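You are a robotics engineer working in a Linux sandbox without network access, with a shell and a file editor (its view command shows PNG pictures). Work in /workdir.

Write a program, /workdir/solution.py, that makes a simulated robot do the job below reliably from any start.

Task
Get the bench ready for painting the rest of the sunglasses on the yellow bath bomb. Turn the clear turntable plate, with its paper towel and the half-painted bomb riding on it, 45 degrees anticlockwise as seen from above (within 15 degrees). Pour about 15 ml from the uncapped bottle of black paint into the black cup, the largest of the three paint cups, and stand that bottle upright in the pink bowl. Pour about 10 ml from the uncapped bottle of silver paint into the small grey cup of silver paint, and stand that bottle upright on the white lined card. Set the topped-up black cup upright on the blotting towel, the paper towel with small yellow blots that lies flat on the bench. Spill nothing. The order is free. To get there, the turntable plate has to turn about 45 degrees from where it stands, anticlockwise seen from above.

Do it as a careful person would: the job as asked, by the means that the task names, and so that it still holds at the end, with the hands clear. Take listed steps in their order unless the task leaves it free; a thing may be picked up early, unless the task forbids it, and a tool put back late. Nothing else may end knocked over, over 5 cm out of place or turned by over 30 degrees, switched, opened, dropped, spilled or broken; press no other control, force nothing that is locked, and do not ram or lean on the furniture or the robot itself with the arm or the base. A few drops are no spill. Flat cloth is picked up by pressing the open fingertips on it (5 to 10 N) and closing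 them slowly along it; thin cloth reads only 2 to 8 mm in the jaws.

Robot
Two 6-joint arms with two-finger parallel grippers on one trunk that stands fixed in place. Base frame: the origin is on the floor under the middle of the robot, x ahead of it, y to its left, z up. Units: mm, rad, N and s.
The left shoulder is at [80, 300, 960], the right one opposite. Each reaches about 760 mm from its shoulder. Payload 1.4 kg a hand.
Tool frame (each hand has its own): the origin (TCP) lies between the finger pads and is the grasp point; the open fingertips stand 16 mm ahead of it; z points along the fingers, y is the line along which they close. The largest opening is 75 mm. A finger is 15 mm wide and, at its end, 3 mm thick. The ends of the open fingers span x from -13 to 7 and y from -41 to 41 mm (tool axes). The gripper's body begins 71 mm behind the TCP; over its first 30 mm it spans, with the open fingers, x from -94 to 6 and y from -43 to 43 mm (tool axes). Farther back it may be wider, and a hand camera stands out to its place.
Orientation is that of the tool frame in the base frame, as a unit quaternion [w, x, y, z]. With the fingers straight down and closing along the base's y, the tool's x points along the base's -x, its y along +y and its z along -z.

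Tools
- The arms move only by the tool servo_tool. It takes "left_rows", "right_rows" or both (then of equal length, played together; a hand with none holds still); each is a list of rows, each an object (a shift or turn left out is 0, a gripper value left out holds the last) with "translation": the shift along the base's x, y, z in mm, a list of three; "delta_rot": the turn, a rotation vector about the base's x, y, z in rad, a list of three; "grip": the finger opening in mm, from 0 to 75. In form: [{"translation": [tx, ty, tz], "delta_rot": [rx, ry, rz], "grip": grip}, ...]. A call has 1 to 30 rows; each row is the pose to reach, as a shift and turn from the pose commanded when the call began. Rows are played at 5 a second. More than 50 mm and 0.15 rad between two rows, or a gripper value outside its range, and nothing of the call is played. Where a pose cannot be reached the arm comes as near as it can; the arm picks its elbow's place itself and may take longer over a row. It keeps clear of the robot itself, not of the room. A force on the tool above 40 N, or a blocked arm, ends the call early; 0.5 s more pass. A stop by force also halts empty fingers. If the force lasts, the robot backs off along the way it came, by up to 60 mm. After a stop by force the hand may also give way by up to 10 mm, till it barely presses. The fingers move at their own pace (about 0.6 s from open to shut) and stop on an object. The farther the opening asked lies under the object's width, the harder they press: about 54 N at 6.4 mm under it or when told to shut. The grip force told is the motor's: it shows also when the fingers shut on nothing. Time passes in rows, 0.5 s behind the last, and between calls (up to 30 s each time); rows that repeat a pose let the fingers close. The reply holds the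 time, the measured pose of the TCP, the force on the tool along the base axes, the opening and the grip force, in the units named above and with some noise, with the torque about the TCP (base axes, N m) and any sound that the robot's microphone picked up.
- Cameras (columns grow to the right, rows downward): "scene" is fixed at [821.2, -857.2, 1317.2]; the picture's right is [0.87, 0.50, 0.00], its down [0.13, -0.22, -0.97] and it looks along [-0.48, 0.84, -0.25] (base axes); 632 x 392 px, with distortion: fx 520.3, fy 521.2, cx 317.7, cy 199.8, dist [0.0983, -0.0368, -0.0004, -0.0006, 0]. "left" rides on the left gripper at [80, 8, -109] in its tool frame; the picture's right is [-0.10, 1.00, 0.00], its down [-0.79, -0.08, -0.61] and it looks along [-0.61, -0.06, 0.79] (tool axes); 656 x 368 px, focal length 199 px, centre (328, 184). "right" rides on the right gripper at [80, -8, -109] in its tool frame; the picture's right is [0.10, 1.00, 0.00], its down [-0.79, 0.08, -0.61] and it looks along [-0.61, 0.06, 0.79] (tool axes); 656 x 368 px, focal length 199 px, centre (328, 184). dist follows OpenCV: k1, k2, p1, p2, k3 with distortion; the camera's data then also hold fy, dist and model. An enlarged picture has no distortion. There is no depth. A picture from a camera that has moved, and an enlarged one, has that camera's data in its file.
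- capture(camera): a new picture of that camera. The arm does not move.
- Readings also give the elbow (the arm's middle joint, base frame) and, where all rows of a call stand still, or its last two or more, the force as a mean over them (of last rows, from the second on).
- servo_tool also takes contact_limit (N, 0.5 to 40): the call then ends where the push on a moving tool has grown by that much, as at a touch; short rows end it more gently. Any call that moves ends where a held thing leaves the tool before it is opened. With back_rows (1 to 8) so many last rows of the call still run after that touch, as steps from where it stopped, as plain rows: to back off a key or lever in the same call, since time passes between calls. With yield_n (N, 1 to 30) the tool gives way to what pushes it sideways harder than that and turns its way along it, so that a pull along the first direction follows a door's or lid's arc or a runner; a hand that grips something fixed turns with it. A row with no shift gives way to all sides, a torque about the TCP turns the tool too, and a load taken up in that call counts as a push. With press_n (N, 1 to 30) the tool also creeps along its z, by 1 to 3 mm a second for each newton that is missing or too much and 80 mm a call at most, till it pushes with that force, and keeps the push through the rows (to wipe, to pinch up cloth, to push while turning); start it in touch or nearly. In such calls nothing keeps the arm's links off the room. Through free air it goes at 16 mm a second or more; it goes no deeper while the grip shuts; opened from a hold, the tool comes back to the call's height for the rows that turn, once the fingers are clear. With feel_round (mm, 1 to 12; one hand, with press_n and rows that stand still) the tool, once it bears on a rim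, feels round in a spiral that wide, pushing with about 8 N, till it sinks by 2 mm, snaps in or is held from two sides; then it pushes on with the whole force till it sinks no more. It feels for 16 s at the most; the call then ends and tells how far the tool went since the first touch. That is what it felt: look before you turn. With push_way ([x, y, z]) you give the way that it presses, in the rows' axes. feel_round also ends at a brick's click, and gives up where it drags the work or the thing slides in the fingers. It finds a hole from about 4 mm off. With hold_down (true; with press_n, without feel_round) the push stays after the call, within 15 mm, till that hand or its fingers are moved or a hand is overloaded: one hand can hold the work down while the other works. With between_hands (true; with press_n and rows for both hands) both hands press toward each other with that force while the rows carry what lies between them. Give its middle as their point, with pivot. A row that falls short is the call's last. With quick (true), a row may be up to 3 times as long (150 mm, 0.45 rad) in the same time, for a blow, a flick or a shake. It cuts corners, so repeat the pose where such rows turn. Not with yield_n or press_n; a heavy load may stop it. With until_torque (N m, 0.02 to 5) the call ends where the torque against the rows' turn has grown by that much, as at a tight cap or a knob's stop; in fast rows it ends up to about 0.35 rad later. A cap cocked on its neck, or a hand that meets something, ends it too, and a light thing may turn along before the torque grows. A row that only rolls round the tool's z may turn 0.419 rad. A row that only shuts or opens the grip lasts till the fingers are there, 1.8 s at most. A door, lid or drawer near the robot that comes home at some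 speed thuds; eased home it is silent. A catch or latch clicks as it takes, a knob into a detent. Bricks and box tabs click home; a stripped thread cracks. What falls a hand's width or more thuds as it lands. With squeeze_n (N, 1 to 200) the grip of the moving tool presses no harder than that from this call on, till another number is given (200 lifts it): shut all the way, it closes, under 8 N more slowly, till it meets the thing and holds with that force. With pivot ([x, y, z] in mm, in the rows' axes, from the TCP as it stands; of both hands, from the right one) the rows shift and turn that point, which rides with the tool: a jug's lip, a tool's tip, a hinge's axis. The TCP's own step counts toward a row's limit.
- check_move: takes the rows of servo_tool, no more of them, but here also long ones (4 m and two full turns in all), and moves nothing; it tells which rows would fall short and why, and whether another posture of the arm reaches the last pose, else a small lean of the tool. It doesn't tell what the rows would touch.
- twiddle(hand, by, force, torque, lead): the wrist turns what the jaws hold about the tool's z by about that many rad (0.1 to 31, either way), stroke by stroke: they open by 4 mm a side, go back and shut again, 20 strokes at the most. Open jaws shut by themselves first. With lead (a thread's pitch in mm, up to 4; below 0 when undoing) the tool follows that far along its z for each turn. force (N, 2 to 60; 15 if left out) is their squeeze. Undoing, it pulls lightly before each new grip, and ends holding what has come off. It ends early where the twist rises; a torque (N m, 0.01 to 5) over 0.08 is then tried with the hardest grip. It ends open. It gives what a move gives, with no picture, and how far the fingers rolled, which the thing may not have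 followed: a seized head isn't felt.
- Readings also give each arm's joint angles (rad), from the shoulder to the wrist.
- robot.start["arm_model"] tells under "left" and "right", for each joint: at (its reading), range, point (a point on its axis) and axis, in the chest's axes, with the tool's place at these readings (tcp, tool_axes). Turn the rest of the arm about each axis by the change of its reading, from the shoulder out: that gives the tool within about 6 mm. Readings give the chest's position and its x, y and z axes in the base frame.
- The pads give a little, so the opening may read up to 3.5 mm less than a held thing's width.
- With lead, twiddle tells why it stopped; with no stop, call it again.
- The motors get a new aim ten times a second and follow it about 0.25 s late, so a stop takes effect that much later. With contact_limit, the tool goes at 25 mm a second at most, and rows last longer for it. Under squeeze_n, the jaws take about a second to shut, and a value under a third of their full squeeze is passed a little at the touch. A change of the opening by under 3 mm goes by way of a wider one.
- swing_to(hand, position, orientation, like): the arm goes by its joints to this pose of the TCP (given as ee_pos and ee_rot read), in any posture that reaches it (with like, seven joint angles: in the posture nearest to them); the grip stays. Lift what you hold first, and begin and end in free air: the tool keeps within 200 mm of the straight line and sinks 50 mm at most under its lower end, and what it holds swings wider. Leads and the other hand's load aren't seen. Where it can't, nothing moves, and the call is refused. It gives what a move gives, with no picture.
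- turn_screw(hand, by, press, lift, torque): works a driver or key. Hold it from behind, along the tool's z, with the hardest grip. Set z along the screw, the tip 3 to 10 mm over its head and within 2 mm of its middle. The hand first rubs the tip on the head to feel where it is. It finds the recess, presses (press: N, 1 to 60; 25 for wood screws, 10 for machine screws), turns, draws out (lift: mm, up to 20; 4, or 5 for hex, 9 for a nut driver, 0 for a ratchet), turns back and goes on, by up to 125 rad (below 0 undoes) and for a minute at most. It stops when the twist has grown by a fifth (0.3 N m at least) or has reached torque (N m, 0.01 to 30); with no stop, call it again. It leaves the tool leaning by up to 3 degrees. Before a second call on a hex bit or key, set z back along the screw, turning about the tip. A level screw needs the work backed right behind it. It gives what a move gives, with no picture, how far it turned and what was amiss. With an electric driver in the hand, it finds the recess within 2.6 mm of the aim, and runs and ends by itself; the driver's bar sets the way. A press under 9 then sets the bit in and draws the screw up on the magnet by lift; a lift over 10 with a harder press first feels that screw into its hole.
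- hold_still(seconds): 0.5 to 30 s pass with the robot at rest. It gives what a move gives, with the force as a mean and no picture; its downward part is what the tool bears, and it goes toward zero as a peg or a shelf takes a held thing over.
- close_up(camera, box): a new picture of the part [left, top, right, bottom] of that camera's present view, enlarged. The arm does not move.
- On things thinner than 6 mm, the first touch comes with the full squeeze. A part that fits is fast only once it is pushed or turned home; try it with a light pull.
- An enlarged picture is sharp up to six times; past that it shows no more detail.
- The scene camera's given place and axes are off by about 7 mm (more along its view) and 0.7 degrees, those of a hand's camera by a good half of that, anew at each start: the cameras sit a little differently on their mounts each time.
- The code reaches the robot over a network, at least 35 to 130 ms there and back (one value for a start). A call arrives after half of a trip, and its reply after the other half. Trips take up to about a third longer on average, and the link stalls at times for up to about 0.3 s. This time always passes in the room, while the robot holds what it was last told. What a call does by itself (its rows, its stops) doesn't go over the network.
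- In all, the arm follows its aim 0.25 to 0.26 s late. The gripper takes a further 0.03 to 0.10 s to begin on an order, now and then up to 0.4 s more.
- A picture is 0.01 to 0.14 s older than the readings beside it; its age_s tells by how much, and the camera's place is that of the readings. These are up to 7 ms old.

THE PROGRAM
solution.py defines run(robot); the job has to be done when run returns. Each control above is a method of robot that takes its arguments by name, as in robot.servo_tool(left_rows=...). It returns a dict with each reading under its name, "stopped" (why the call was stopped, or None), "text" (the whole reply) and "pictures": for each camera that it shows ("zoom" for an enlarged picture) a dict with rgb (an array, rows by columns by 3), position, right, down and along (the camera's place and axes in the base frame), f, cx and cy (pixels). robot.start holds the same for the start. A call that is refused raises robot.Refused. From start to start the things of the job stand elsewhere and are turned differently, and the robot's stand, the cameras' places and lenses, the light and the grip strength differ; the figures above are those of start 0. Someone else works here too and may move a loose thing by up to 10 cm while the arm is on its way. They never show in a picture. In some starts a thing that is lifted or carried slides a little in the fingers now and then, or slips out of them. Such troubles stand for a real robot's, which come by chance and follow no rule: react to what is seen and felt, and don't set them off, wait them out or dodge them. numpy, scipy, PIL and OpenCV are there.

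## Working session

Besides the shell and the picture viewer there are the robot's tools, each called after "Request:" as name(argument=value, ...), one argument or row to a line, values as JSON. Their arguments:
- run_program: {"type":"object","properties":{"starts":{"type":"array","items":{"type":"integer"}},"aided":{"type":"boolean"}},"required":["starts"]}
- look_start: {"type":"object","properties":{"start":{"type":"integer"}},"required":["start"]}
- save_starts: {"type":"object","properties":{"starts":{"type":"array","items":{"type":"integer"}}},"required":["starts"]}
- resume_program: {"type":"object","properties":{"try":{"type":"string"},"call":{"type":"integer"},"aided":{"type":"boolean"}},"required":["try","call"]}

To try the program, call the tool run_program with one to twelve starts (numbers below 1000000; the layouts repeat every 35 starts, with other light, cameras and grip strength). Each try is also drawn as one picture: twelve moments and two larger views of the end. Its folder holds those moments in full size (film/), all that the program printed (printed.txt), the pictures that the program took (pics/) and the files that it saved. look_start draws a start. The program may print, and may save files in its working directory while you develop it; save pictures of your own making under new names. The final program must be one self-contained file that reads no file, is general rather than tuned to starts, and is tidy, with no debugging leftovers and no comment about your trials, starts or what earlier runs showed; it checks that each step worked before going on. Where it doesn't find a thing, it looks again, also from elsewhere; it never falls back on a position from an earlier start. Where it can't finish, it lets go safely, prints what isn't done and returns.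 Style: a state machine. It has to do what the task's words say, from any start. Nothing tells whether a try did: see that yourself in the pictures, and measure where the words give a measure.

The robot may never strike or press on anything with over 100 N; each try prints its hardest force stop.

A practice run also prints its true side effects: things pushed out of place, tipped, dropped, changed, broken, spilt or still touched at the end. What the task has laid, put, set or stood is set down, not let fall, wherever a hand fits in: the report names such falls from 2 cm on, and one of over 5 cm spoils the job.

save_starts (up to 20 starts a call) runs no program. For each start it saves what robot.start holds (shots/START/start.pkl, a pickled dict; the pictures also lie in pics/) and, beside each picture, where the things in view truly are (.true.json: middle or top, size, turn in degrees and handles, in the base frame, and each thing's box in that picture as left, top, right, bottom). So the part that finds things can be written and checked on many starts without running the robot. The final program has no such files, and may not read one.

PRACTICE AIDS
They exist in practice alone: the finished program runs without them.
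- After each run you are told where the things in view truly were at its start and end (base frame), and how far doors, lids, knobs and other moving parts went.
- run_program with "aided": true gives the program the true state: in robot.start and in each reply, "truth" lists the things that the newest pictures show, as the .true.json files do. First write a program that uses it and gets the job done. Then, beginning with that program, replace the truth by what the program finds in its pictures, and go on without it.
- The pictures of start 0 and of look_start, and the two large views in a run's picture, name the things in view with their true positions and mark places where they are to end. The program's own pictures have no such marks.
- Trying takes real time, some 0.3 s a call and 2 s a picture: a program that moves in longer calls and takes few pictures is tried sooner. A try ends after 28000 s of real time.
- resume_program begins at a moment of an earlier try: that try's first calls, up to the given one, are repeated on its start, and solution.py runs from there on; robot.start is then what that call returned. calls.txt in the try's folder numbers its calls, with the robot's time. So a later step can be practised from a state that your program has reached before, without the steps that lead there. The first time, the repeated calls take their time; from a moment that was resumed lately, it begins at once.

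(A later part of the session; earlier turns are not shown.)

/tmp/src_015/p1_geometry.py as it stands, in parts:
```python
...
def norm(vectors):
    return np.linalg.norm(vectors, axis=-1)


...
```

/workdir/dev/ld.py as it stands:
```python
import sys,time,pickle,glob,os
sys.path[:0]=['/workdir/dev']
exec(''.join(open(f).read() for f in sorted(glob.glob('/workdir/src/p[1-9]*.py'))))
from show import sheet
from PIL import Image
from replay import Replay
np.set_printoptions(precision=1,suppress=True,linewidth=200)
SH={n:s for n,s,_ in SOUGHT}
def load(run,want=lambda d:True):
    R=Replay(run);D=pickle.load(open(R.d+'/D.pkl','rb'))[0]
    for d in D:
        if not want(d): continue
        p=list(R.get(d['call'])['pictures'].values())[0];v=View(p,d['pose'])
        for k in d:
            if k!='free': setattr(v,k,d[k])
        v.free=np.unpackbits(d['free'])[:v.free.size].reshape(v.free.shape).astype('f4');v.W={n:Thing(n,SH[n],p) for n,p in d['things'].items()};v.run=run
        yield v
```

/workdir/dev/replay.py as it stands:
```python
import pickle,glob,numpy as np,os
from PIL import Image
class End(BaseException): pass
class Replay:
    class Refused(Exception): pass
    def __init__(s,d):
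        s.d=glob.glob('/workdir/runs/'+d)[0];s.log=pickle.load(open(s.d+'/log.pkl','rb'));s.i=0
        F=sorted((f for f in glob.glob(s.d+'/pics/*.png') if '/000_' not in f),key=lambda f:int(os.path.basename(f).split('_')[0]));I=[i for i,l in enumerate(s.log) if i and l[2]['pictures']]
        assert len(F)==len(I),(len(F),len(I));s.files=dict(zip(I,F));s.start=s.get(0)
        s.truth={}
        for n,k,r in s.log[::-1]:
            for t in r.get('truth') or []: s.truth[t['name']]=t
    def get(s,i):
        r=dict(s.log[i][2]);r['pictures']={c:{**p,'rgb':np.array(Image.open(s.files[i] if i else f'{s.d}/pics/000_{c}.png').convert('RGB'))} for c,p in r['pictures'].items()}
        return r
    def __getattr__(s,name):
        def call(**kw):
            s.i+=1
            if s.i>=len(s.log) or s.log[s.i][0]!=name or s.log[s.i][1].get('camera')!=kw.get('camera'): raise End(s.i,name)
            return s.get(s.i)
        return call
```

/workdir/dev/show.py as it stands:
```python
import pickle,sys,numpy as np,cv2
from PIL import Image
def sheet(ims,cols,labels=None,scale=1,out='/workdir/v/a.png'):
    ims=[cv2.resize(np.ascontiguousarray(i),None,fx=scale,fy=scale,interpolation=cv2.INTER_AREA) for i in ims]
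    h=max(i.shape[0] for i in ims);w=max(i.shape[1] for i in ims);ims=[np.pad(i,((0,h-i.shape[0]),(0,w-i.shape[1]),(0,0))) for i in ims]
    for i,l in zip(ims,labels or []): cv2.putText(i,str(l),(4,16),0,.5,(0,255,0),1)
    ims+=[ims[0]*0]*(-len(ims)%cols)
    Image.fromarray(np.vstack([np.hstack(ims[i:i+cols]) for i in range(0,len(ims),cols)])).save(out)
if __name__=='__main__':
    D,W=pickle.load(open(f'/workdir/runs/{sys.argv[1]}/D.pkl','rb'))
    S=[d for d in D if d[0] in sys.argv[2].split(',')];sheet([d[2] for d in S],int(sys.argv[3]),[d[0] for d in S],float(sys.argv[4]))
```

Request:
run_program(
  starts=[113,117,118,119,120,121,122,123,124,125,126,127],
  aided=false,
)

```text
start 113: the program ran to its end; ended at 471 s after 313 calls; force stops 0; side effects: none; picture: runs/017_start113/film.png
truly, at the start (base frame, mm): turntable plate middle [772.0, 171.0, 916.0], turned to 0.0 degrees (shut 0.0, open 360.0); black paint bottle middle [519.0, 380.0, 951.0], turned 147.0 degrees; black paint cup middle [388.0, 226.0, 918.0], turned 57.0 degrees; pink weighing bowl middle [360.0, 453.0, 926.0], turned 139.0 degrees; silver paint bottle middle [548.0, 77.0, 951.0], turned -70.0 degrees; silver paint cup middle [486.0, 281.0, 914.0], turned 76.0 degrees; batch card middle [376.0, 47.0, 901.0], turned 60.0 degrees; blotting paper towel middle [719.0, 349.0, 900.0], its own corners [[605.0, 425.0, 900.0], [605.0, 275.0, 900.0], [833.0, 274.0, 900.0], [833.0, 424.0, 900.0]], 100% lying open; lid middle [500.0, 560.0, 907.0], turned -90.0 degrees; mint green paintbrush middle [637.0, 255.0, 904.0], turned -12.0 degrees; stirring stick middle [670.0, 465.0, 901.0], turned -12.0 degrees; lid middle [500.0, -120.0, 907.0], turned -90.0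 degrees
truly, at the end (base frame, mm): turntable plate middle [772.0, 171.0, 916.0], turned to 43.6 degrees (shut 0.0, open 360.0); black paint bottle middle [361.0, 453.0, 958.0], turned 107.0 degrees; black paint cup middle [679.0, 349.0, 919.0], turned 28.0 degrees; pink weighing bowl middle [360.0, 453.0, 926.0], turned 139.0 degrees; silver paint bottle middle [374.0, 48.0, 954.0], turned -64.0 degrees; silver paint cup middle [486.0, 281.0, 914.0], turned 75.0 degrees; batch card middle [377.0, 46.0, 901.0], turned 60.0 degrees; blotting paper towel middle [719.0, 349.0, 900.0], its own corners [[605.0, 425.0, 900.0], [605.0, 275.0, 900.0], [833.0, 274.0, 901.0], [833.0, 424.0, 900.0]], 100% lying open; lid middle [500.0, -120.0, 907.0], turned -90.0 degrees; lid middle [500.0, 560.0, 907.0], turned -90.0 degrees; blue mould plunger middle [640.0, -245.0, 932.0], turned -90.0 degrees; mint green paintbrush middle [637.0, 255.0, 904.0], turned -12.0 degrees
truly, parts that move: turntable plate turns from 0 (shut) to 360 (open) degrees: 0 at the start, 0 to 43.6 on the way, 43.6 at the end; kitchen scale tare button slides from 0 (shut) to 2 (open) mm: -0 at the start, -0 to -0 on the way, -0 at the end
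dose 3.4 84.9; dose 6.3 86.0; dose 10.1 87.0; dose 11.6 86.7; dose 12.9 87.7; dose 15.6 88.7; Measured: the plate has turned by 43 of 45 degrees; the silver cup has had 10.1 of 10 ml; the black cup has had 15.6 of 15 ml.
The bench is ready for painting.
clock 469.6 pics 123
real s 1633 cpu 71

start 117: the program ran to its end; ended at 429 s after 290 calls; force stops 0; side effects: none; picture: runs/017_start117/film.png
truly, at the start (base frame, mm): turntable plate middle [772.0, 71.0, 916.0], turned to 0.0 degrees (shut 0.0, open 360.0); black paint bottle middle [516.0, 360.0, 951.0], turned 16.0 degrees; black paint cup middle [513.0, 273.0, 918.0], turned -57.0 degrees; pink weighing bowl middle [367.0, 184.0, 926.0], turned -70.0 degrees; silver paint bottle middle [486.0, -61.0, 951.0], turned -20.0 degrees; silver paint cup middle [525.0, 51.0, 914.0], turned -42.0 degrees; batch card middle [387.0, -190.0, 901.0], turned 156.0 degrees; blotting paper towel middle [719.0, 249.0, 900.0], its own corners [[605.0, 325.0, 900.0], [605.0, 175.0, 900.0], [833.0, 174.0, 900.0], [833.0, 324.0, 900.0]], 100% lying open; lid middle [500.0, 460.0, 907.0], turned -90.0 degrees; lid middle [500.0, -220.0, 907.0], turned -90.0 degrees; mint green paintbrush middle [637.0, 155.0, 904.0], turned -12.0 degrees; stirring stick middle [670.0, 365.0, 901.0], turned -12.0 degrees; blue mould plunger middle [640.0, -345.0, 932.0], turned -90.0 degrees
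truly, at the end (base frame, mm): turntable plate middle [772.0, 71.0, 916.0], turned to 49.6 degrees (shut 0.0, open 360.0); black paint bottle middle [368.0, 182.0, 958.0], turned 7.0 degrees; black paint cup middle [672.0, 247.0, 919.0], turned -111.0 degrees; pink weighing bowl middle [367.0, 184.0, 926.0], turned -69.0 degrees; silver paint bottle middle [386.0, -193.0, 954.0], turned -50.0 degrees; silver paint cup middle [525.0, 51.0, 914.0], turned -42.0 degrees; batch card middle [387.0, -190.0, 901.0], turned 156.0 degrees; blotting paper towel middle [719.0, 249.0, 900.0], its own corners [[605.0, 325.0, 900.0], [605.0, 175.0, 900.0], [833.0, 174.0, 900.0], [833.0, 324.0, 900.0]], 100% lying open; lid middle [500.0, -220.0, 907.0], turned -90.0 degrees; lid middle [500.0, 460.0, 907.0], turned -90.0 degrees; blue mould plunger middle [640.0, -345.0, 932.0], turned -90.0 degrees
truly, parts that move: turntable plate turns from 0 (shut) to 360 (open) degrees: 0 at the start, 0 to 49.6 on the way, 49.6 at the end; kitchen scale tare button slides from 0 (shut) to 2 (open) mm: -0 at the start, -0 to -0 on the way, -0 at the end
dose 9.4 85.2; CHOOSE: the silver bottle does not show where it was
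dose 11.7 86.5; dose 13.0 87.7; dose 16.2 88.6; Measured: the plate has turned by 50 of 45 degrees; the silver cup has had 9.4 of 10 ml; the black cup has had 16.2 of 15 ml.
The bench is ready for painting.
clock 427.7 pics 114
real s 1567 cpu 66

start 118: the program ran to its end; ended at 438 s after 293 calls; force stops 0; side effects: none; picture: runs/017_start118/film.png
truly, at the start (base frame, mm): turntable plate middle [772.0, 21.0, 916.0], turned to 0.0 degrees (shut 0.0, open 360.0); black paint bottle middle [519.0, 297.0, 951.0], turned -96.0 degrees; black paint cup middle [476.0, 111.0, 918.0], turned -63.0 degrees; pink weighing bowl middle [403.0, 296.0, 926.0], turned 47.0 degrees; silver paint bottle middle [512.0, -92.0, 951.0], turned 134.0 degrees; silver paint cup middle [549.0, -5.0, 914.0], turned 143.0 degrees; batch card middle [411.0, -151.0, 901.0], turned -17.0 degrees; blotting paper towel middle [719.0, 199.0, 900.0], its own corners [[605.0, 275.0, 900.0], [605.0, 125.0, 900.0], [833.0, 124.0, 900.0], [833.0, 274.0, 900.0]], 100% lying open; lid middle [500.0, 410.0, 907.0], turned -90.0 degrees; lid middle [500.0, -270.0, 907.0], turned -90.0 degrees; stirring stick middle [670.0, 315.0, 901.0], turned -12.0 degrees; mint green paintbrush middle [637.0, 105.0, 904.0], turned -12.0 degrees; blue mould plunger middle [640.0, -395.0, 932.0], turned -90.0 degrees
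truly, at the end (base frame, mm): turntable plate middle [772.0, 21.0, 916.0], turned to 47.2 degrees (shut 0.0, open 360.0); black paint bottle middle [405.0, 297.0, 958.0], turned -95.0 degrees; black paint cup middle [695.0, 200.0, 919.0], turned -72.0 degrees; pink weighing bowl middle [403.0, 296.0, 926.0], turned 47.0 degrees; silver paint bottle middle [412.0, -149.0, 954.0], turned 73.0 degrees; silver paint cup middle [549.0, -5.0, 914.0], turned 143.0 degrees; batch card middle [413.0, -150.0, 901.0], turned -17.0 degrees; blotting paper towel middle [719.0, 199.0, 900.0], its own corners [[605.0, 274.0, 900.0], [605.0, 124.0, 900.0], [833.0, 124.0, 900.0], [833.0, 274.0, 900.0]], 100% lying open; lid middle [500.0, -270.0, 907.0], turned -90.0 degrees; lid middle [500.0, 410.0, 907.0], turned -90.0 degrees; blue mould plunger middle [640.0, -395.0, 932.0], turned -90.0 degrees
truly, parts that move: turntable plate turns from 0 (shut) to 360 (open) degrees: 0 at the start, 0 to 47.2 on the way, 47.2 at the end; kitchen scale tare button slides from 0 (shut) to 2 (open) mm: -0 at the start, -0 to -0 on the way, -0 at the end
dose 7.6 84.9; dose 7.9 85.3; dose 8.8 85.8; dose 10.4 86.6; dose 13.5 87.8; Measured: the plate has turned by 47 of 45 degrees; the silver cup has had 8.8 of 10 ml; the black cup has had 13.5 of 15 ml.
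The bench is ready for painting.
clock 436.3 pics 116
real s 1496 cpu 65

start 119: the program ran to its end; ended at 424 s after 287 calls; force stops 0; side effects: none; picture: runs/017_start119/film.png
truly, at the start (base frame, mm): turntable plate middle [772.0, -29.0, 916.0], turned to 0.0 degrees (shut 0.0, open 360.0); black paint bottle middle [546.0, 248.0, 951.0], turned -108.0 degrees; black paint cup middle [370.0, 105.0, 918.0], turned 18.0 degrees; pink weighing bowl middle [385.0, 308.0, 926.0], turned -33.0 degrees; silver paint bottle middle [421.0, -164.0, 951.0], turned -128.0 degrees; silver paint cup middle [538.0, -28.0, 914.0], turned 145.0 degrees; batch card middle [404.0, -62.0, 901.0], turned 95.0 degrees; blotting paper towel middle [719.0, 149.0, 900.0], its own corners [[605.0, 225.0, 900.0], [605.0, 75.0, 900.0], [833.0, 74.0, 900.0], [833.0, 224.0, 900.0]], 100% lying open; lid middle [500.0, 360.0, 907.0], turned -90.0 degrees; lid middle [500.0, -320.0, 907.0], turned -90.0 degrees; stirring stick middle [670.0, 265.0, 901.0], turned -12.0 degrees; blue mould plunger middle [640.0, -445.0, 932.0], turned -90.0 degrees; unpainted bath bomb middle [670.0, 485.0, 935.0], turned -145.0 degrees; mint green paintbrush middle [637.0, 55.0, 904.0], turned -12.0 degrees
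truly, at the end (base frame, mm): turntable plate middle [772.0, -29.0, 916.0], turned to 47.5 degrees (shut 0.0, open 360.0); black paint bottle middle [385.0, 306.0, 958.0], turned -98.0 degrees; black paint cup middle [677.0, 150.0, 919.0], turned 68.0 degrees; pink weighing bowl middle [385.0, 308.0, 926.0], turned -33.0 degrees; silver paint bottle middle [405.0, -61.0, 954.0], turned -58.0 degrees; silver paint cup middle [538.0, -28.0, 914.0], turned 145.0 degrees; batch card middle [405.0, -61.0, 901.0], turned 95.0 degrees; blotting paper towel middle [719.0, 149.0, 900.0], its own corners [[605.0, 225.0, 900.0], [605.0, 75.0, 900.0], [833.0, 74.0, 900.0], [833.0, 224.0, 900.0]], 100% lying open; lid middle [500.0, 360.0, 907.0], turned -90.0 degrees; lid middle [500.0, -320.0, 907.0], turned -90.0 degrees
truly, parts that move: turntable plate turns from 0 (shut) to 360 (open) degrees: 0 at the start, 0 to 47.5 on the way, 47.5 at the end; kitchen scale tare button slides from 0 (shut) to 2 (open) mm: -0 at the start, -0 to -0 on the way, -0 at the end
dose 8.9 85.0; CHOOSE: the silver bottle does not show where it was
dose 10.2 86.4; dose 12.8 87.7; dose 14.4 88.6; Measured: the plate has turned by 47 of 45 degrees; the silver cup has had 8.9 of 10 ml; the black cup has had 14.4 of 15 ml.
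The bench is ready for painting.
clock 423.3 pics 114
real s 1399 cpu 67

start 120: the program ran to its end; ended at 476 s after 318 calls; force stops 0; side effects: none; picture: runs/017_start120/film.png
truly, at the start (base frame, mm): turntable plate middle [772.0, -29.0, 916.0], turned to 0.0 degrees (shut 0.0, open 360.0); black paint bottle middle [515.0, 253.0, 951.0], turned -65.0 degrees; black paint cup middle [412.0, 17.0, 918.0], turned -17.0 degrees; pink weighing bowl middle [362.0, 219.0, 926.0], turned -54.0 degrees; silver paint bottle middle [478.0, -62.0, 951.0], turned 109.0 degrees; silver paint cup middle [509.0, 68.0, 914.0], turned -12.0 degrees; batch card middle [416.0, -210.0, 901.0], turned 137.0 degrees; blotting paper towel middle [719.0, 149.0, 900.0], its own corners [[605.0, 225.0, 900.0], [605.0, 75.0, 900.0], [833.0, 74.0, 900.0], [833.0, 224.0, 900.0]], 100% lying open; lid middle [500.0, 360.0, 907.0], turned -90.0 degrees; lid middle [500.0, -320.0, 907.0], turned -90.0 degrees; stirring stick middle [670.0, 265.0, 901.0], turned -12.0 degrees; blue mould plunger middle [640.0, -445.0, 932.0], turned -90.0 degrees; unpainted bath bomb middle [670.0, 485.0, 935.0], turned -145.0 degrees; mint green paintbrush middle [637.0, 55.0, 904.0], turned -12.0 degrees
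truly, at the end (base frame, mm): turntable plate middle [772.0, -29.0, 916.0], turned to 50.2 degrees (shut 0.0, open 360.0); black paint bottle middle [364.0, 218.0, 958.0], turned -86.0 degrees; black paint cup middle [681.0, 147.0, 919.0], turned 3.0 degrees; pink weighing bowl middle [362.0, 219.0, 926.0], turned -54.0 degrees; silver paint bottle middle [416.0, -207.0, 954.0], turned 71.0 degrees; silver paint cup middle [509.0, 68.0, 914.0], turned -12.0 degrees; batch card middle [416.0, -210.0, 901.0], turned 137.0 degrees; blotting paper towel middle [719.0, 149.0, 900.0], its own corners [[605.0, 225.0, 900.0], [605.0, 75.0, 900.0], [833.0, 74.0, 900.0], [833.0, 224.0, 900.0]], 100% lying open; lid middle [500.0, 360.0, 907.0], turned -90.0 degrees; lid middle [500.0, -320.0, 907.0], turned -90.0 degrees
truly, parts that move: turntable plate turns from 0 (shut) to 360 (open) degrees: 0 at the start, 0 to 50.2 on the way, 50.2 at the end
dose 6.1 85.1; dose 11.9 86.0; dose 10.4 86.6; dose 10.7 87.2; dose 12.0 88.5; dose 14.0 89.7; Measured: the plate has turned by 50 of 45 degrees; the silver cup has had 11.9 of 10 ml; the black cup has had 14.0 of 15 ml.
The bench is ready for painting.
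clock 474.8 pics 123
real s 1659 cpu 70

start 121: the program ran to its end; ended at 419 s after 294 calls; force stops 0; side effects: black bottle tipped; spilled 20 ml or g; black bottle was dropped, not set down; something was spilt; picture: runs/017_start121/film.png
truly, at the start (base frame, mm): turntable plate middle [772.0, -29.0, 916.0], turned to 0.0 degrees (shut 0.0, open 360.0); black paint bottle middle [528.0, 205.0, 951.0], turned 86.0 degrees; black paint cup middle [445.0, 89.0, 918.0], turned 165.0 degrees; pink weighing bowl middle [407.0, 230.0, 926.0], turned 129.0 degrees; silver paint bottle middle [512.0, -125.0, 951.0], turned -122.0 degrees; silver paint cup middle [543.0, -34.0, 914.0], turned -162.0 degrees; batch card middle [423.0, -32.0, 901.0], turned -76.0 degrees; blotting paper towel middle [719.0, 149.0, 900.0], its own corners [[605.0, 225.0, 900.0], [605.0, 75.0, 900.0], [833.0, 74.0, 900.0], [833.0, 224.0, 900.0]], 100% lying open; lid middle [500.0, 360.0, 907.0], turned -90.0 degrees; lid middle [500.0, -320.0, 907.0], turned -90.0 degrees; stirring stick middle [670.0, 265.0, 901.0], turned -12.0 degrees; blue mould plunger middle [640.0, -445.0, 932.0], turned -90.0 degrees; unpainted bath bomb middle [670.0, 485.0, 935.0], turned -145.0 degrees; mint green paintbrush middle [637.0, 55.0, 904.0], turned -12.0 degrees
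truly, at the end (base frame, mm): turntable plate middle [773.0, -29.0, 916.0], turned to 49.7 degrees (shut 0.0, open 360.0); black paint bottle middle [492.0, 250.0, 919.0], turned -161.0 degrees; black paint cup middle [445.0, 89.0, 918.0], turned 165.0 degrees; pink weighing bowl middle [406.0, 231.0, 926.0], turned 130.0 degrees; silver paint bottle middle [424.0, -30.0, 954.0], turned -62.0 degrees; silver paint cup middle [543.0, -34.0, 914.0], turned -162.0 degrees; batch card middle [425.0, -31.0, 901.0], turned -76.0 degrees; blotting paper towel middle [719.0, 149.0, 900.0], its own corners [[605.0, 225.0, 900.0], [605.0, 75.0, 900.0], [833.0, 74.0, 900.0], [833.0, 224.0, 900.0]], 100% lying open; lid middle [500.0, -320.0, 907.0], turned -90.0 degrees; lid middle [500.0, 360.0, 907.0], turned -90.0 degrees
truly, parts that move: turntable plate turns from 0 (shut) to 360 (open) degrees: 0 at the start, 0 to 49.7 on the way, 49.7 at the end; kitchen scale tare button slides from 0 (shut) to 2 (open) mm: -0 at the start, -0 to -0 on the way, -0 at the end
dose 8.1 84.9; dose 8.1 85.3; dose 12.0 86.0; POUR: a move was stopped: stopped in row 10 (left hand): the held thing left the tool; the commanded pose is now the measured one
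RECOVER: the black bottle was not found standing
PICK: the black bottle was not found standing
PICK: the black bottle was not found standing
PICK: the black bottle does not show before the fingers
RECOVER: the black bottle was not found standing
PICK: the black bottle was not found standing
Measured: the plate has turned by 50 of 45 degrees; the silver cup has had 12.0 of 10 ml; the black cup has had 0.0 of 15 ml.
Not done: the black cup has had 0.0 of 15 ml; the black bottle does not stand on the pink bowl; the black cup does not stand on the blotting towel.
clock 417.7 pics 136
real s 1254 cpu 76

start 122: the program ran to its end; ended at 496 s after 312 calls; force stops 0; side effects: none; picture: runs/017_start122/film.png
truly, at the start (base frame, mm): turntable plate middle [772.0, 171.0, 916.0], turned to 0.0 degrees (shut 0.0, open 360.0); black paint bottle middle [485.0, 390.0, 951.0], turned -23.0 degrees; black paint cup middle [391.0, 253.0, 918.0], turned 32.0 degrees; pink weighing bowl middle [356.0, 427.0, 926.0], turned 116.0 degrees; silver paint bottle middle [518.0, -63.0, 951.0], turned 51.0 degrees; silver paint cup middle [494.0, 101.0, 914.0], turned 60.0 degrees; batch card middle [367.0, 142.0, 901.0], turned -15.0 degrees; blotting paper towel middle [719.0, 349.0, 900.0], its own corners [[605.0, 425.0, 900.0], [605.0, 275.0, 900.0], [833.0, 274.0, 900.0], [833.0, 424.0, 900.0]], 100% lying open; lid middle [500.0, 560.0, 907.0], turned -90.0 degrees; mint green paintbrush middle [637.0, 255.0, 904.0], turned -12.0 degrees; lid middle [500.0, -120.0, 907.0], turned -90.0 degrees
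truly, at the end (base frame, mm): turntable plate middle [772.0, 171.0, 916.0], turned to 42.9 degrees (shut 0.0, open 360.0); black paint bottle middle [354.0, 429.0, 958.0], turned 8.0 degrees; black paint cup middle [681.0, 350.0, 919.0], turned 63.0 degrees; pink weighing bowl middle [356.0, 427.0, 926.0], turned 116.0 degrees; silver paint bottle middle [368.0, 140.0, 954.0], turned 111.0 degrees; silver paint cup middle [494.0, 101.0, 914.0], turned 60.0 degrees; batch card middle [368.0, 141.0, 901.0], turned -15.0 degrees; blotting paper towel middle [719.0, 349.0, 900.0], its own corners [[605.0, 425.0, 900.0], [605.0, 275.0, 900.0], [833.0, 274.0, 900.0], [833.0, 424.0, 900.0]], 100% lying open; lid middle [500.0, -120.0, 907.0], turned -90.0 degrees; lid middle [500.0, 560.0, 907.0], turned -90.0 degrees; blue mould plunger middle [640.0, -245.0, 932.0], turned -90.0 degrees; mint green paintbrush middle [637.0, 255.0, 904.0], turned -12.0 degrees
truly, parts that move: turntable plate turns from 0 (shut) to 360 (open) degrees: 0 at the start, 0 to 42.9 on the way, 42.9 at the end; kitchen scale tare button slides from 0 (shut) to 2 (open) mm: -0 at the start, -0 to -0 on the way, -0 at the end
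dose 7.6 84.8; dose 8.2 85.2; dose 11.9 86.0; dose 11.0 86.5; dose 13.4 87.9; dose 15.5 88.8; Measured: the plate has turned by 42 of 45 degrees; the silver cup has had 11.9 of 10 ml; the black cup has had 15.5 of 15 ml.
The bench is ready for painting.
clock 495.2 pics 123
real s 1693 cpu 69

start 123: the program ran to its end; ended at 457 s after 305 calls; force stops 0; side effects: none; picture: runs/017_start123/film.png
truly, at the start (base frame, mm): turntable plate middle [772.0, 21.0, 916.0], turned to 0.0 degrees (shut 0.0, open 360.0); black paint bottle middle [485.0, 353.0, 951.0], turned 44.0 degrees; black paint cup middle [490.0, 105.0, 918.0], turned 174.0 degrees; pink weighing bowl middle [359.0, 221.0, 926.0], turned 50.0 degrees; silver paint bottle middle [545.0, -36.0, 951.0], turned 48.0 degrees; silver paint cup middle [460.0, -30.0, 914.0], turned -169.0 degrees; batch card middle [398.0, -134.0, 901.0], turned -70.0 degrees; blotting paper towel middle [719.0, 199.0, 900.0], its own corners [[605.0, 275.0, 900.0], [605.0, 125.0, 900.0], [833.0, 124.0, 900.0], [833.0, 274.0, 900.0]], 100% lying open; lid middle [500.0, 410.0, 907.0], turned -90.0 degrees; lid middle [500.0, -270.0, 907.0], turned -90.0 degrees; stirring stick middle [670.0, 315.0, 901.0], turned -12.0 degrees; mint green paintbrush middle [637.0, 105.0, 904.0], turned -12.0 degrees; blue mould plunger middle [640.0, -395.0, 932.0], turned -90.0 degrees; unpainted bath bomb middle [670.0, 535.0, 935.0], turned -145.0 degrees
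truly, at the end (base frame, mm): turntable plate middle [773.0, 21.0, 916.0], turned to 50.3 degrees (shut 0.0, open 360.0); black paint bottle middle [361.0, 218.0, 958.0], turned 97.0 degrees; black paint cup middle [691.0, 199.0, 919.0], turned -162.0 degrees; pink weighing bowl middle [360.0, 221.0, 926.0], turned 50.0 degrees; silver paint bottle middle [399.0, -136.0, 954.0], turned 74.0 degrees; silver paint cup middle [460.0, -30.0, 914.0], turned -169.0 degrees; batch card middle [399.0, -134.0, 901.0], turned -70.0 degrees; blotting paper towel middle [719.0, 199.0, 900.0], its own corners [[606.0, 275.0, 900.0], [605.0, 125.0, 900.0], [833.0, 124.0, 900.0], [833.0, 274.0, 900.0]], 100% lying open; lid middle [500.0, 410.0, 907.0], turned -90.0 degrees; lid middle [500.0, -270.0, 907.0], turned -90.0 degrees; blue mould plunger middle [640.0, -395.0, 932.0], turned -90.0 degrees
truly, parts that move: turntable plate turns from 0 (shut) to 360 (open) degrees: 0 at the start, 0 to 50.3 on the way, 50.3 at the end; kitchen scale tare button slides from 0 (shut) to 2 (open) mm: -0 at the start, -0 to -0 on the way, -0 at the end
dose 8.0 84.8; dose 9.4 85.4; PLACE: the other lid does not show where it was
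dose 12.0 86.6; dose 13.3 88.0; dose 15.5 88.7; Measured: the plate has turned by 50 of 45 degrees; the silver cup has had 9.4 of 10 ml; the black cup has had 15.5 of 15 ml.
The bench is ready for painting.
clock 455.6 pics 122
real s 1651 cpu 71

start 124: the program ran to its end; ended at 496 s after 316 calls; force stops 0; side effects: none; picture: runs/017_start124/film.png
truly, at the start (base frame, mm): turntable plate middle [772.0, 21.0, 916.0], turned to 0.0 degrees (shut 0.0, open 360.0); black paint bottle middle [527.0, 363.0, 951.0], turned -97.0 degrees; black paint cup middle [458.0, 112.0, 918.0], turned -178.0 degrees; pink weighing bowl middle [371.0, 294.0, 926.0], turned -130.0 degrees; silver paint bottle middle [546.0, -54.0, 951.0], turned 52.0 degrees; silver paint cup middle [427.0, 24.0, 914.0], turned -172.0 degrees; batch card middle [378.0, -228.0, 901.0], turned 118.0 degrees; blotting paper towel middle [719.0, 199.0, 900.0], its own corners [[605.0, 275.0, 900.0], [605.0, 125.0, 900.0], [833.0, 124.0, 900.0], [833.0, 274.0, 900.0]], 100% lying open; lid middle [500.0, -270.0, 907.0], turned -90.0 degrees; stirring stick middle [670.0, 315.0, 901.0], turned -12.0 degrees; mint green paintbrush middle [637.0, 105.0, 904.0], turned -12.0 degrees; blue mould plunger middle [640.0, -395.0, 932.0], turned -90.0 degrees; unpainted bath bomb middle [670.0, 535.0, 935.0], turned -145.0 degrees
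truly, at the end (base frame, mm): turntable plate middle [772.0, 21.0, 916.0], turned to 44.2 degrees (shut 0.0, open 360.0); black paint bottle middle [372.0, 294.0, 958.0], turned -117.0 degrees; black paint cup middle [665.0, 199.0, 919.0], turned -168.0 degrees; pink weighing bowl middle [371.0, 294.0, 926.0], turned -130.0 degrees; silver paint bottle middle [379.0, -227.0, 954.0], turned 72.0 degrees; silver paint cup middle [427.0, 24.0, 914.0], turned -172.0 degrees; batch card middle [380.0, -227.0, 901.0], turned 118.0 degrees; blotting paper towel middle [719.0, 199.0, 900.0], its own corners [[605.0, 275.0, 900.0], [605.0, 125.0, 900.0], [833.0, 124.0, 901.0], [833.0, 274.0, 900.0]], 100% lying open; lid middle [500.0, -270.0, 907.0], turned -90.0 degrees; lid middle [500.0, 410.0, 907.0], turned -90.0 degrees; blue mould plunger middle [640.0, -395.0, 932.0], turned -90.0 degrees
truly, parts that move: turntable plate turns from 0 (shut) to 360 (open) degrees: 0 at the start, 0 to 44.2 on the way, 44.2 at the end; kitchen scale tare button slides from 0 (shut) to 2 (open) mm: -0 at the start, -0 to -0 on the way, -0 at the end
dose 6.9 85.3; dose 8.0 85.9; dose 11.0 86.3; dose 10.5 86.8; dose 12.9 87.9; dose 15.3 88.5; Measured: the plate has turned by 44 of 45 degrees; the silver cup has had 11.0 of 10 ml; the black cup has had 15.3 of 15 ml.
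The bench is ready for painting.
clock 494.4 pics 123
real s 1733 cpu 70

start 125: the program ran to its end; ended at 424 s after 277 calls; force stops 0; side effects: none; picture: runs/017_start125/film.png
truly, at the start (base frame, mm): turntable plate middle [772.0, -29.0, 916.0], turned to 0.0 degrees (shut 0.0, open 360.0); black paint bottle middle [539.0, 256.0, 951.0], turned 137.0 degrees; black paint cup middle [490.0, 6.0, 918.0], turned -114.0 degrees; pink weighing bowl middle [409.0, 159.0, 926.0], turned -163.0 degrees; silver paint bottle middle [547.0, -254.0, 951.0], turned 67.0 degrees; silver paint cup middle [513.0, -79.0, 914.0], turned -3.0 degrees; batch card middle [347.0, -45.0, 901.0], turned 54.0 degrees; blotting paper towel middle [719.0, 149.0, 900.0], its own corners [[605.0, 225.0, 900.0], [605.0, 75.0, 900.0], [833.0, 74.0, 900.0], [833.0, 224.0, 900.0]], 100% lying open; lid middle [500.0, 360.0, 907.0], turned -90.0 degrees; lid middle [500.0, -320.0, 907.0], turned -90.0 degrees; stirring stick middle [670.0, 265.0, 901.0], turned -12.0 degrees; unpainted bath bomb middle [670.0, 485.0, 935.0], turned -145.0 degrees; blue mould plunger middle [640.0, -445.0, 932.0], turned -90.0 degrees; mint green paintbrush middle [637.0, 55.0, 904.0], turned -12.0 degrees
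truly, at the end (base frame, mm): turntable plate middle [772.0, -29.0, 916.0], turned to 48.0 degrees (shut 0.0, open 360.0); black paint bottle middle [409.0, 157.0, 958.0], turned -174.0 degrees; black paint cup middle [681.0, 147.0, 919.0], turned -113.0 degrees; pink weighing bowl middle [409.0, 159.0, 926.0], turned -163.0 degrees; silver paint bottle middle [347.0, -46.0, 954.0], turned 147.0 degrees; silver paint cup middle [513.0, -79.0, 914.0], turned -3.0 degrees; batch card middle [348.0, -44.0, 901.0], turned 54.0 degrees; blotting paper towel middle [719.0, 149.0, 900.0], its own corners [[605.0, 225.0, 900.0], [605.0, 75.0, 900.0], [833.0, 74.0, 901.0], [833.0, 224.0, 900.0]], 100% lying open; lid middle [500.0, 360.0, 907.0], turned -90.0 degrees; lid middle [500.0, -320.0, 907.0], turned -90.0 degrees
truly, parts that move: turntable plate turns from 0 (shut) to 360 (open) degrees: 0 at the start, 0 to 48 on the way, 48 at the end
dose 7.2 85.3; dose 11.1 86.1; dose 11.3 86.5; dose 14.4 87.9; Measured: the plate has turned by 40 of 45 degrees; the silver cup has had 11.1 of 10 ml; the black cup has had 14.4 of 15 ml.
The bench is ready for painting.
clock 422.8 pics 109
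real s 1446 cpu 63

start 126: the program ran to its end; ended at 430 s after 284 calls; force stops 0; side effects: none; picture: runs/017_start126/film.png
truly, at the start (base frame, mm): turntable plate middle [772.0, 21.0, 916.0], turned to 0.0 degrees (shut 0.0, open 360.0); black paint bottle middle [518.0, 331.0, 951.0], turned -159.0 degrees; black paint cup middle [403.0, 118.0, 918.0], turned 172.0 degrees; pink weighing bowl middle [402.0, 238.0, 926.0], turned 107.0 degrees; silver paint bottle middle [516.0, 17.0, 951.0], turned 169.0 degrees; silver paint cup middle [371.0, 20.0, 914.0], turned 81.0 degrees; batch card middle [422.0, -171.0, 901.0], turned -13.0 degrees; blotting paper towel middle [719.0, 199.0, 900.0], its own corners [[605.0, 275.0, 900.0], [605.0, 125.0, 900.0], [833.0, 124.0, 900.0], [833.0, 274.0, 900.0]], 100% lying open; lid middle [500.0, 410.0, 907.0], turned -90.0 degrees; lid middle [500.0, -270.0, 907.0], turned -90.0 degrees; stirring stick middle [670.0, 315.0, 901.0], turned -12.0 degrees; mint green paintbrush middle [637.0, 105.0, 904.0], turned -12.0 degrees; blue mould plunger middle [640.0, -395.0, 932.0], turned -90.0 degrees; unpainted bath bomb middle [670.0, 535.0, 935.0], turned -145.0 degrees
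truly, at the end (base frame, mm): turntable plate middle [772.0, 21.0, 916.0], turned to 43.3 degrees (shut 0.0, open 360.0); black paint bottle middle [403.0, 234.0, 958.0], turned -100.0 degrees; black paint cup middle [683.0, 198.0, 919.0], turned -158.0 degrees; pink weighing bowl middle [402.0, 238.0, 926.0], turned 107.0 degrees; silver paint bottle middle [420.0, -171.0, 954.0], turned -172.0 degrees; silver paint cup middle [371.0, 20.0, 914.0], turned 81.0 degrees; batch card middle [422.0, -171.0, 901.0], turned -13.0 degrees; blotting paper towel middle [719.0, 199.0, 900.0], its own corners [[605.0, 275.0, 900.0], [605.0, 125.0, 900.0], [833.0, 124.0, 900.0], [833.0, 274.0, 900.0]], 100% lying open; lid middle [500.0, -270.0, 907.0], turned -90.0 degrees; lid middle [500.0, 410.0, 907.0], turned -90.0 degrees
truly, parts that move: turntable plate turns from 0 (shut) to 360 (open) degrees: 0 at the start, 0 to 43.3 on the way, 43.3 at the end; kitchen scale tare button slides from 0 (shut) to 2 (open) mm: -0 at the start, -0 to -0 on the way, -0 at the end
dose 8.2 85.3; dose 9.8 85.7; dose 11.8 86.5; dose 14.0 87.8; Measured: the plate has turned by 36 of 45 degrees; the silver cup has had 9.8 of 10 ml; the black cup has had 14.0 of 15 ml.
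The bench is ready for painting.
clock 428.5 pics 109
real s 1520 cpu 64

start 127: the program ran to its end; ended at 484 s after 316 calls; force stops 0; side effects: none; picture: runs/017_start127/film.png
truly, at the start (base frame, mm): turntable plate middle [772.0, -29.0, 916.0], turned to 0.0 degrees (shut 0.0, open 360.0); black paint bottle middle [468.0, 180.0, 951.0], turned -45.0 degrees; black paint cup middle [404.0, 80.0, 918.0], turned 95.0 degrees; pink weighing bowl middle [350.0, 259.0, 926.0], turned -172.0 degrees; silver paint bottle middle [526.0, -100.0, 951.0], turned 120.0 degrees; silver paint cup middle [383.0, -43.0, 914.0], turned -81.0 degrees; batch card middle [380.0, -154.0, 901.0], turned -20.0 degrees; blotting paper towel middle [719.0, 149.0, 900.0], its own corners [[605.0, 225.0, 900.0], [605.0, 75.0, 900.0], [833.0, 74.0, 900.0], [833.0, 224.0, 900.0]], 100% lying open; lid middle [500.0, 360.0, 907.0], turned -90.0 degrees; lid middle [500.0, -320.0, 907.0], turned -90.0 degrees; stirring stick middle [670.0, 265.0, 901.0], turned -12.0 degrees; blue mould plunger middle [640.0, -445.0, 932.0], turned -90.0 degrees; unpainted bath bomb middle [670.0, 485.0, 935.0], turned -145.0 degrees; mint green paintbrush middle [637.0, 55.0, 904.0], turned -12.0 degrees
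truly, at the end (base frame, mm): turntable plate middle [772.0, -29.0, 916.0], turned to 45.1 degrees (shut 0.0, open 360.0); black paint bottle middle [351.0, 259.0, 958.0], turned -24.0 degrees; black paint cup middle [670.0, 147.0, 919.0], turned 161.0 degrees; pink weighing bowl middle [350.0, 259.0, 926.0], turned -172.0 degrees; silver paint bottle middle [380.0, -150.0, 954.0], turned 140.0 degrees; silver paint cup middle [383.0, -43.0, 914.0], turned -81.0 degrees; batch card middle [382.0, -153.0, 901.0], turned -20.0 degrees; blotting paper towel middle [719.0, 149.0, 900.0], its own corners [[605.0, 225.0, 900.0], [605.0, 75.0, 900.0], [833.0, 74.0, 900.0], [833.0, 224.0, 900.0]], 100% lying open; lid middle [500.0, -320.0, 907.0], turned -90.0 degrees; lid middle [500.0, 360.0, 907.0], turned -90.0 degrees; blue mould plunger middle [640.0, -445.0, 932.0], turned -90.0 degrees
truly, parts that move: turntable plate turns from 0 (shut) to 360 (open) degrees: 0 at the start, 0 to 45.1 on the way, 45.1 at the end
dose 5.8 85.2; dose 7.7 85.7; dose 11.6 86.0; dose 9.8 86.5; dose 11.8 87.6; dose 14.4 88.7; CHOOSE: the silver bottle does not show where it was
Measured: the plate has turned by 45 of 45 degrees; the silver cup has had 11.6 of 10 ml; the black cup has had 14.4 of 15 ml.
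The bench is ready for painting.
clock 482.6 pics 128
real s 1727 cpu 72
```

```bash
cd /workdir; awk '/== PICK black b/{p=1} /== RECOVER/{if(p){exit}} p' runs/017_start121/trace.txt | cut -c1-170 | tail -22; python3 - <<'EOF'
import pickle,numpy as np
L=pickle.load(open('/workdir/runs/017_start121/log.pkl','rb'))
k=[i for i,l in enumerate(L) if l[2].get('stopped')][0]
for i in range(k-9,k+2):
    n,kw,r=L[i]
    if n=='servo_tool': print(i,len(kw.get('left_rows',[])),r['clock'],r['left_ee_pos'],r['left_width'],r['left_gripper_force'],r['left_wrist_force'],[l for l in r['text'].split('\n') if 'sound' in l.lower() or 'heard' in l.lower()])
print(np.round([x['translation'] for x in L[k][1]['left_rows']]).astype(int).tolist())
print(np.round([np.linalg.norm(x['delta_rot']) for x in L[k][1]['left_rows']],2).tolist())
EOF
```

```text
162 262.2   grip 66.00 w 66.60 f 0.10 z 1124.46
163 265.5   went left [ 494.6  250.1 1025.5] [0.12, 0.16, 0.17, -1.07, -0.81, -0.66]
164 265.5 view left True [-0.7  0.9 -1.5  0.3  0.1  0.1] 
165 265.5   edges stand [ 2.9 -0.3 -0.3 -0.2  0.   0. ] 0.80
166 268.4   move 90 [-0.5 -0.6 -1.8  0.1  0.1 -0.1] sag [-2 -1  3 -6  1  0]
167 268.4 view left True [-0.3  0.9  0.  -0.  -0.1  0.1] {'black cup': 0.32}
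168 268.4   edges stand [ 1.1  0.1 -0.6  0.1 -0.3  0. ] 0.77
169 270.8   move 60 [-0.7  0.9 -0.5  0.2  0.2 -0.2] sag [ 0  0  0  1  0 -6]
169 270.8   settle [ 0.3 -2.5 -2.   0.2  0.1 -0.2] -> [-0.7  0.9 -0.5  0.2  0.2 -0.2]
170 272.8   move 90 [ 1.9 -1.   1.5 -0.3 -0.4  0.1] sag [-1  1 -1 -6 -1 -1]
171 272.8 view left True [-0.3 -0.5 -0.2  0.1  0.   0.3] 
172 272.8   edges stand [-0.9 -0.2  0.8 -0.1  0.3  0. ] 0.78
173 275.2   move 60 [-0.1  0.7  1.3 -0.1 -0.   0.1] sag [ 0 -1 -2 -5 -2  0]
174 276.8   move 60 [-0.9 -0.1 -0.1  0.3  0.4  0. ] sag [-1 -1 -5  6  1 -2]
174 276.8   settle [ 1.  -0.3  2.  -0.4 -0.4 -0.2] -> [-0.9 -0.1 -0.1  0.3  0.4  0. ]
175 278.8   grip 0.00 w 35.80 f 44.50 z 950.03
176 278.8 view left True [-1.1 -1.  -0.9 -0.1  0.3 -0. ]  held [535.5 201.1 950.4] 0.34  w 35.80
178 282.5   move 60 [ 0.6 -0.   1.  -0.  -0.2  0. ] sag [-1 -5 -8 -1  2 -3]
179 282.5 view left True [ 0.8  0.4  0.4  0.  -0.  -0.3]  held [534.5 201.7 966. ] 0.16  w 35.80
180 282.5   edges held [-1.7 -0.1  0.4 -0.1  0.3  0. ] 0.93
180 282.5 == POUR black bottle
181 286.1 !! Trouble('a move was stopped: stopped in row 10 (left hand): the held thing left the tool; the commanded pose is now the measured one')
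173 5 275.2 [532.8, 199.9, 945.4] 66.6 0.0 [-1.0, 0.9, 0.8] []
174 5 276.8 [533.3, 200.5, 946.2] 66.6 0.0 [1.2, 0.0, 0.3] []
175 3 278.8 [532.4, 199.6, 945.2] 35.8 44.5 [0.0, 0.0, -0.8] []
177 5 280.9 [530.2, 199.4, 948.5] 35.8 45.1 [0.8, 0.0, -2.9] []
178 5 282.5 [531.8, 199.1, 960.3] 35.8 44.8 [1.8, 0.1, -1.9] []
181 17 286.1 [459.0, 128.1, 1035.8] 0.0 0.1 [3.9, -0.7, 0.8] []
182 3 287.3 [459.2, 128.8, 1035.5] 0.0 0.1 [1.2, -0.4, 1.2] []
[[0, 0, 4], [-1, 0, 16], [-10, 3, 34], [-25, 7, 54], [-36, -3, 65], [-46, -26, 58], [-59, -47, 60], [-75, -67, 62], [-92, -85, 65], [-111, -100, 68], [-132, -113, 72], [-154, -124, 77], [-177, -132, 83], [-195, -136, 89], [-206, -138, 92], [-209, -139, 93], [-209, -139, 93]]
[0.0, 0.0, 0.0, 0.0, 0.03, 0.12, 0.19, 0.27, 0.35, 0.42, 0.5, 0.59, 0.67, 0.73, 0.77, 0.79, 0.79]
```

```bash
cd /workdir; ls runs/017_start121/film; grep -n -E "^ *(18[0-2])\b" runs/017_start121/calls.txt | cut -c1-200; python3 - <<'EOF'
import pickle,numpy as np
L=pickle.load(open('/workdir/runs/017_start121/log.pkl','rb'))
print(L[181][2]['text'][:330]); print([k for k in L[181][2] if k not in L[178][2]])
EOF
grep -h "grip 0.00" runs/017_start121/trace.txt | head -5
cat > /tmp/s.py <<'EOF'
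exec(open('/workdir/dev/ld.py').read())
vs=list(load('017_start121',lambda d:d['call'] in (179,) or (182<d['call']<187 and d['tag']=='view')))
sheet([v.rgb for v in vs[:2]],2,[str(v.call) for v in vs[:2]],1.0)
EOF
OMP_NUM_THREADS=1 python3 /tmp/s.py
```

```text
00_0s.png
01_24s.png
02_58s.png
03_96s.png
04_116s.png
05_146s.png
06_171s.png
07_205s.png
08_251s.png
09_329s.png
10_375s.png
11_419s.png
180:180 283.1 s close_up
181:181 286.1 s servo_tool
182:182 287.3 s servo_tool
clock: 286.1
left_ee_pos: [459.0, 128.1, 1035.8]
left_ee_rot: [0.336, 0.426, 0.81, -0.221]
left_wrist_force: [3.9, -0.7, 0.8]
left_ft_torque: [0.02, 0.05, 0.06]
left_width: 0.0
left_gripper_force: 0.1
left_joint angles: [0.243, 0.204, 0.0, 1.522, 0.778, 1.002, -0.532]
left_elbow: [130.9, 281.9, 1218.8]
right_ee_pos: [251.8, -301
['stopped in row 10 (left hand)']
37 58.2   grip 0.00 w 0.00 f 0.00 z 1127.12
76 119.9   grip 0.00 w 36.80 f 44.90 z 953.50
175 278.8   grip 0.00 w 35.80 f 44.50 z 950.03
182 287.3   grip 0.00 w 0.00 f 0.10 z 1038.42
```

View /workdir/v/a.png

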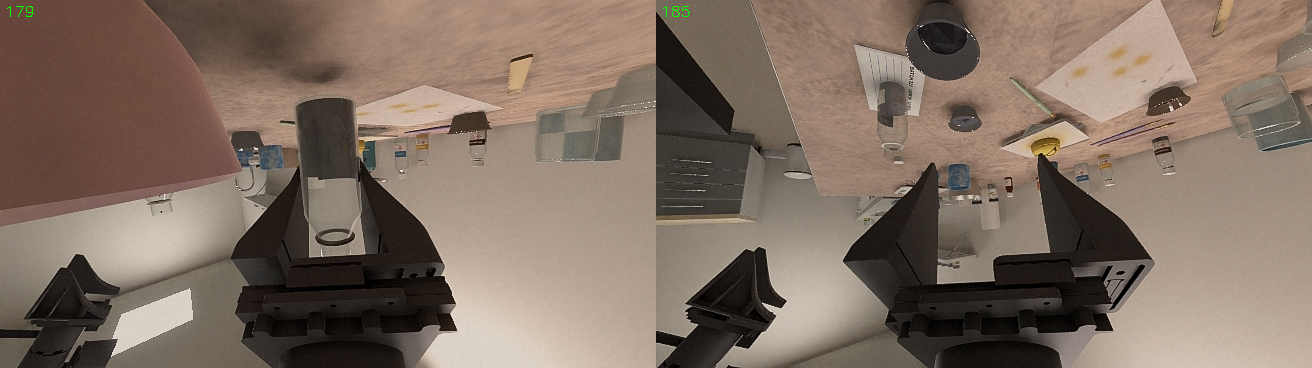

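```bash
cd /workdir; python3 - <<'EOF'
import pickle
L=pickle.load(open('/workdir/runs/017_start121/log.pkl','rb'))
rows=[(r['translation'],r['delta_rot']) for r in L[181][1]['left_rows']]
open('/workdir/solution.py','w').write('''import numpy as np
from scipy.spatial.transform import Rotation as R
ROWS=%r
def run(robot):
    t0,r0=np.zeros(3),R.identity()
    for a,b in ((0,2),(2,3),(3,4),(4,5),(5,7),(7,10)):
        rows=[dict(translation=(np.array(t)-t0).tolist(),delta_rot=(R.from_rotvec(r)*r0.inv()).as_rotvec().tolist(),grip=0.0) for t,r in ROWS[a:b]]
        r=robot.servo_tool(left_rows=rows);t0,r0=np.array(ROWS[b-1][0]),R.from_rotvec(ROWS[b-1][1])
        robot.capture(camera='left');c=robot.capture(camera='scene')
        print(b,r['left_ee_pos'],r['left_width'],r['left_gripper_force'],[(t['centre'],t.get('tilt')) for t in c['truth'] if t['name']=='black paint bottle'],r['stopped'])
        if r['stopped'] or r['left_width']<10: break
'''%rows)
EOF
```

```text
(no output)
```

Request:
resume_program(
  try="017_start121",
  call=180,
  aided=true,
)

```text
start 121: the program ran to its end; ended at 287 s after 9 calls; force stops 0; side effects: black bottle tipped; spilled 17 ml or g; something was spilt; picture: runs/018_start121/film.png
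truly, at the start (base frame, mm): turntable plate middle [772.0, -29.0, 916.0], turned to 0.0 degrees (shut 0.0, open 360.0); black paint bottle middle [528.0, 205.0, 951.0], turned 86.0 degrees; black paint cup middle [445.0, 89.0, 918.0], turned 165.0 degrees; pink weighing bowl middle [407.0, 230.0, 926.0], turned 129.0 degrees; silver paint bottle middle [512.0, -125.0, 951.0], turned -122.0 degrees; silver paint cup middle [543.0, -34.0, 914.0], turned -162.0 degrees; batch card middle [423.0, -32.0, 901.0], turned -76.0 degrees; blotting paper towel middle [719.0, 149.0, 900.0], its own corners [[605.0, 225.0, 900.0], [605.0, 75.0, 900.0], [833.0, 74.0, 900.0], [833.0, 224.0, 900.0]], 100% lying open; lid middle [500.0, 360.0, 907.0], turned -90.0 degrees; lid middle [500.0, -320.0, 907.0], turned -90.0 degrees; stirring stick middle [670.0, 265.0, 901.0], turned -12.0 degrees; blue mould plunger middle [640.0, -445.0, 932.0], turned -90.0 degrees; unpainted bath bomb middle [670.0, 485.0, 935.0], turned -145.0 degrees; mint green paintbrush middle [637.0, 55.0, 904.0], turned -12.0 degrees
truly, at the end (base frame, mm): turntable plate middle [773.0, -29.0, 916.0], turned to 49.7 degrees (shut 0.0, open 360.0); black paint bottle middle [489.0, 256.0, 919.0], turned 16.0 degrees; black paint cup middle [445.0, 89.0, 918.0], turned 165.0 degrees; pink weighing bowl middle [407.0, 230.0, 926.0], turned 129.0 degrees; silver paint bottle middle [424.0, -30.0, 954.0], turned -62.0 degrees; silver paint cup middle [543.0, -34.0, 914.0], turned -162.0 degrees; batch card middle [425.0, -31.0, 901.0], turned -76.0 degrees; blotting paper towel middle [719.0, 149.0, 900.0], its own corners [[605.0, 225.0, 900.0], [605.0, 75.0, 900.0], [833.0, 74.0, 900.0], [833.0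, 224.0, 900.0]], 100% lying open; lid middle [500.0, 360.0, 907.0], turned -90.0 degrees; stirring stick middle [670.0, 265.0, 901.0], turned -12.0 degrees; mint green paintbrush middle [637.0, 55.0, 904.0], turned -12.0 degrees; empty portion cup middle [755.0, 335.0, 914.0], turned -90.0 degrees; lid middle [500.0, -320.0, 907.0], turned -90.0 degrees; brown paint cup middle [822.0, 183.0, 914.0], turned -90.0 degrees; unpainted bath bomb middle [670.0, 485.0, 935.0], turned -145.0 degrees; half-painted bath bomb middle [769.0, -33.0, 936.0], turned -42.0 degrees
truly, parts that move: turntable plate turns from 0 (shut) to 360 (open) degrees: 0 at the start, 0 to 49.7 on the way, 49.7 at the end
2 [532.9, 199.1, 977.2] 35.8 44.7 [([527.0, 203.0, 983.0], 0)] None
3 [523.8, 201.0, 996.3] 35.8 45.0 [([517.0, 204.0, 1002.0], 0)] None
4 [510.4, 204.2, 1021.4] 0.0 0.1 [([489.0, 256.0, 919.0], 90)] stopped in row 1 (left hand): the held thing left the tool; the commanded pose is now the measured one
```

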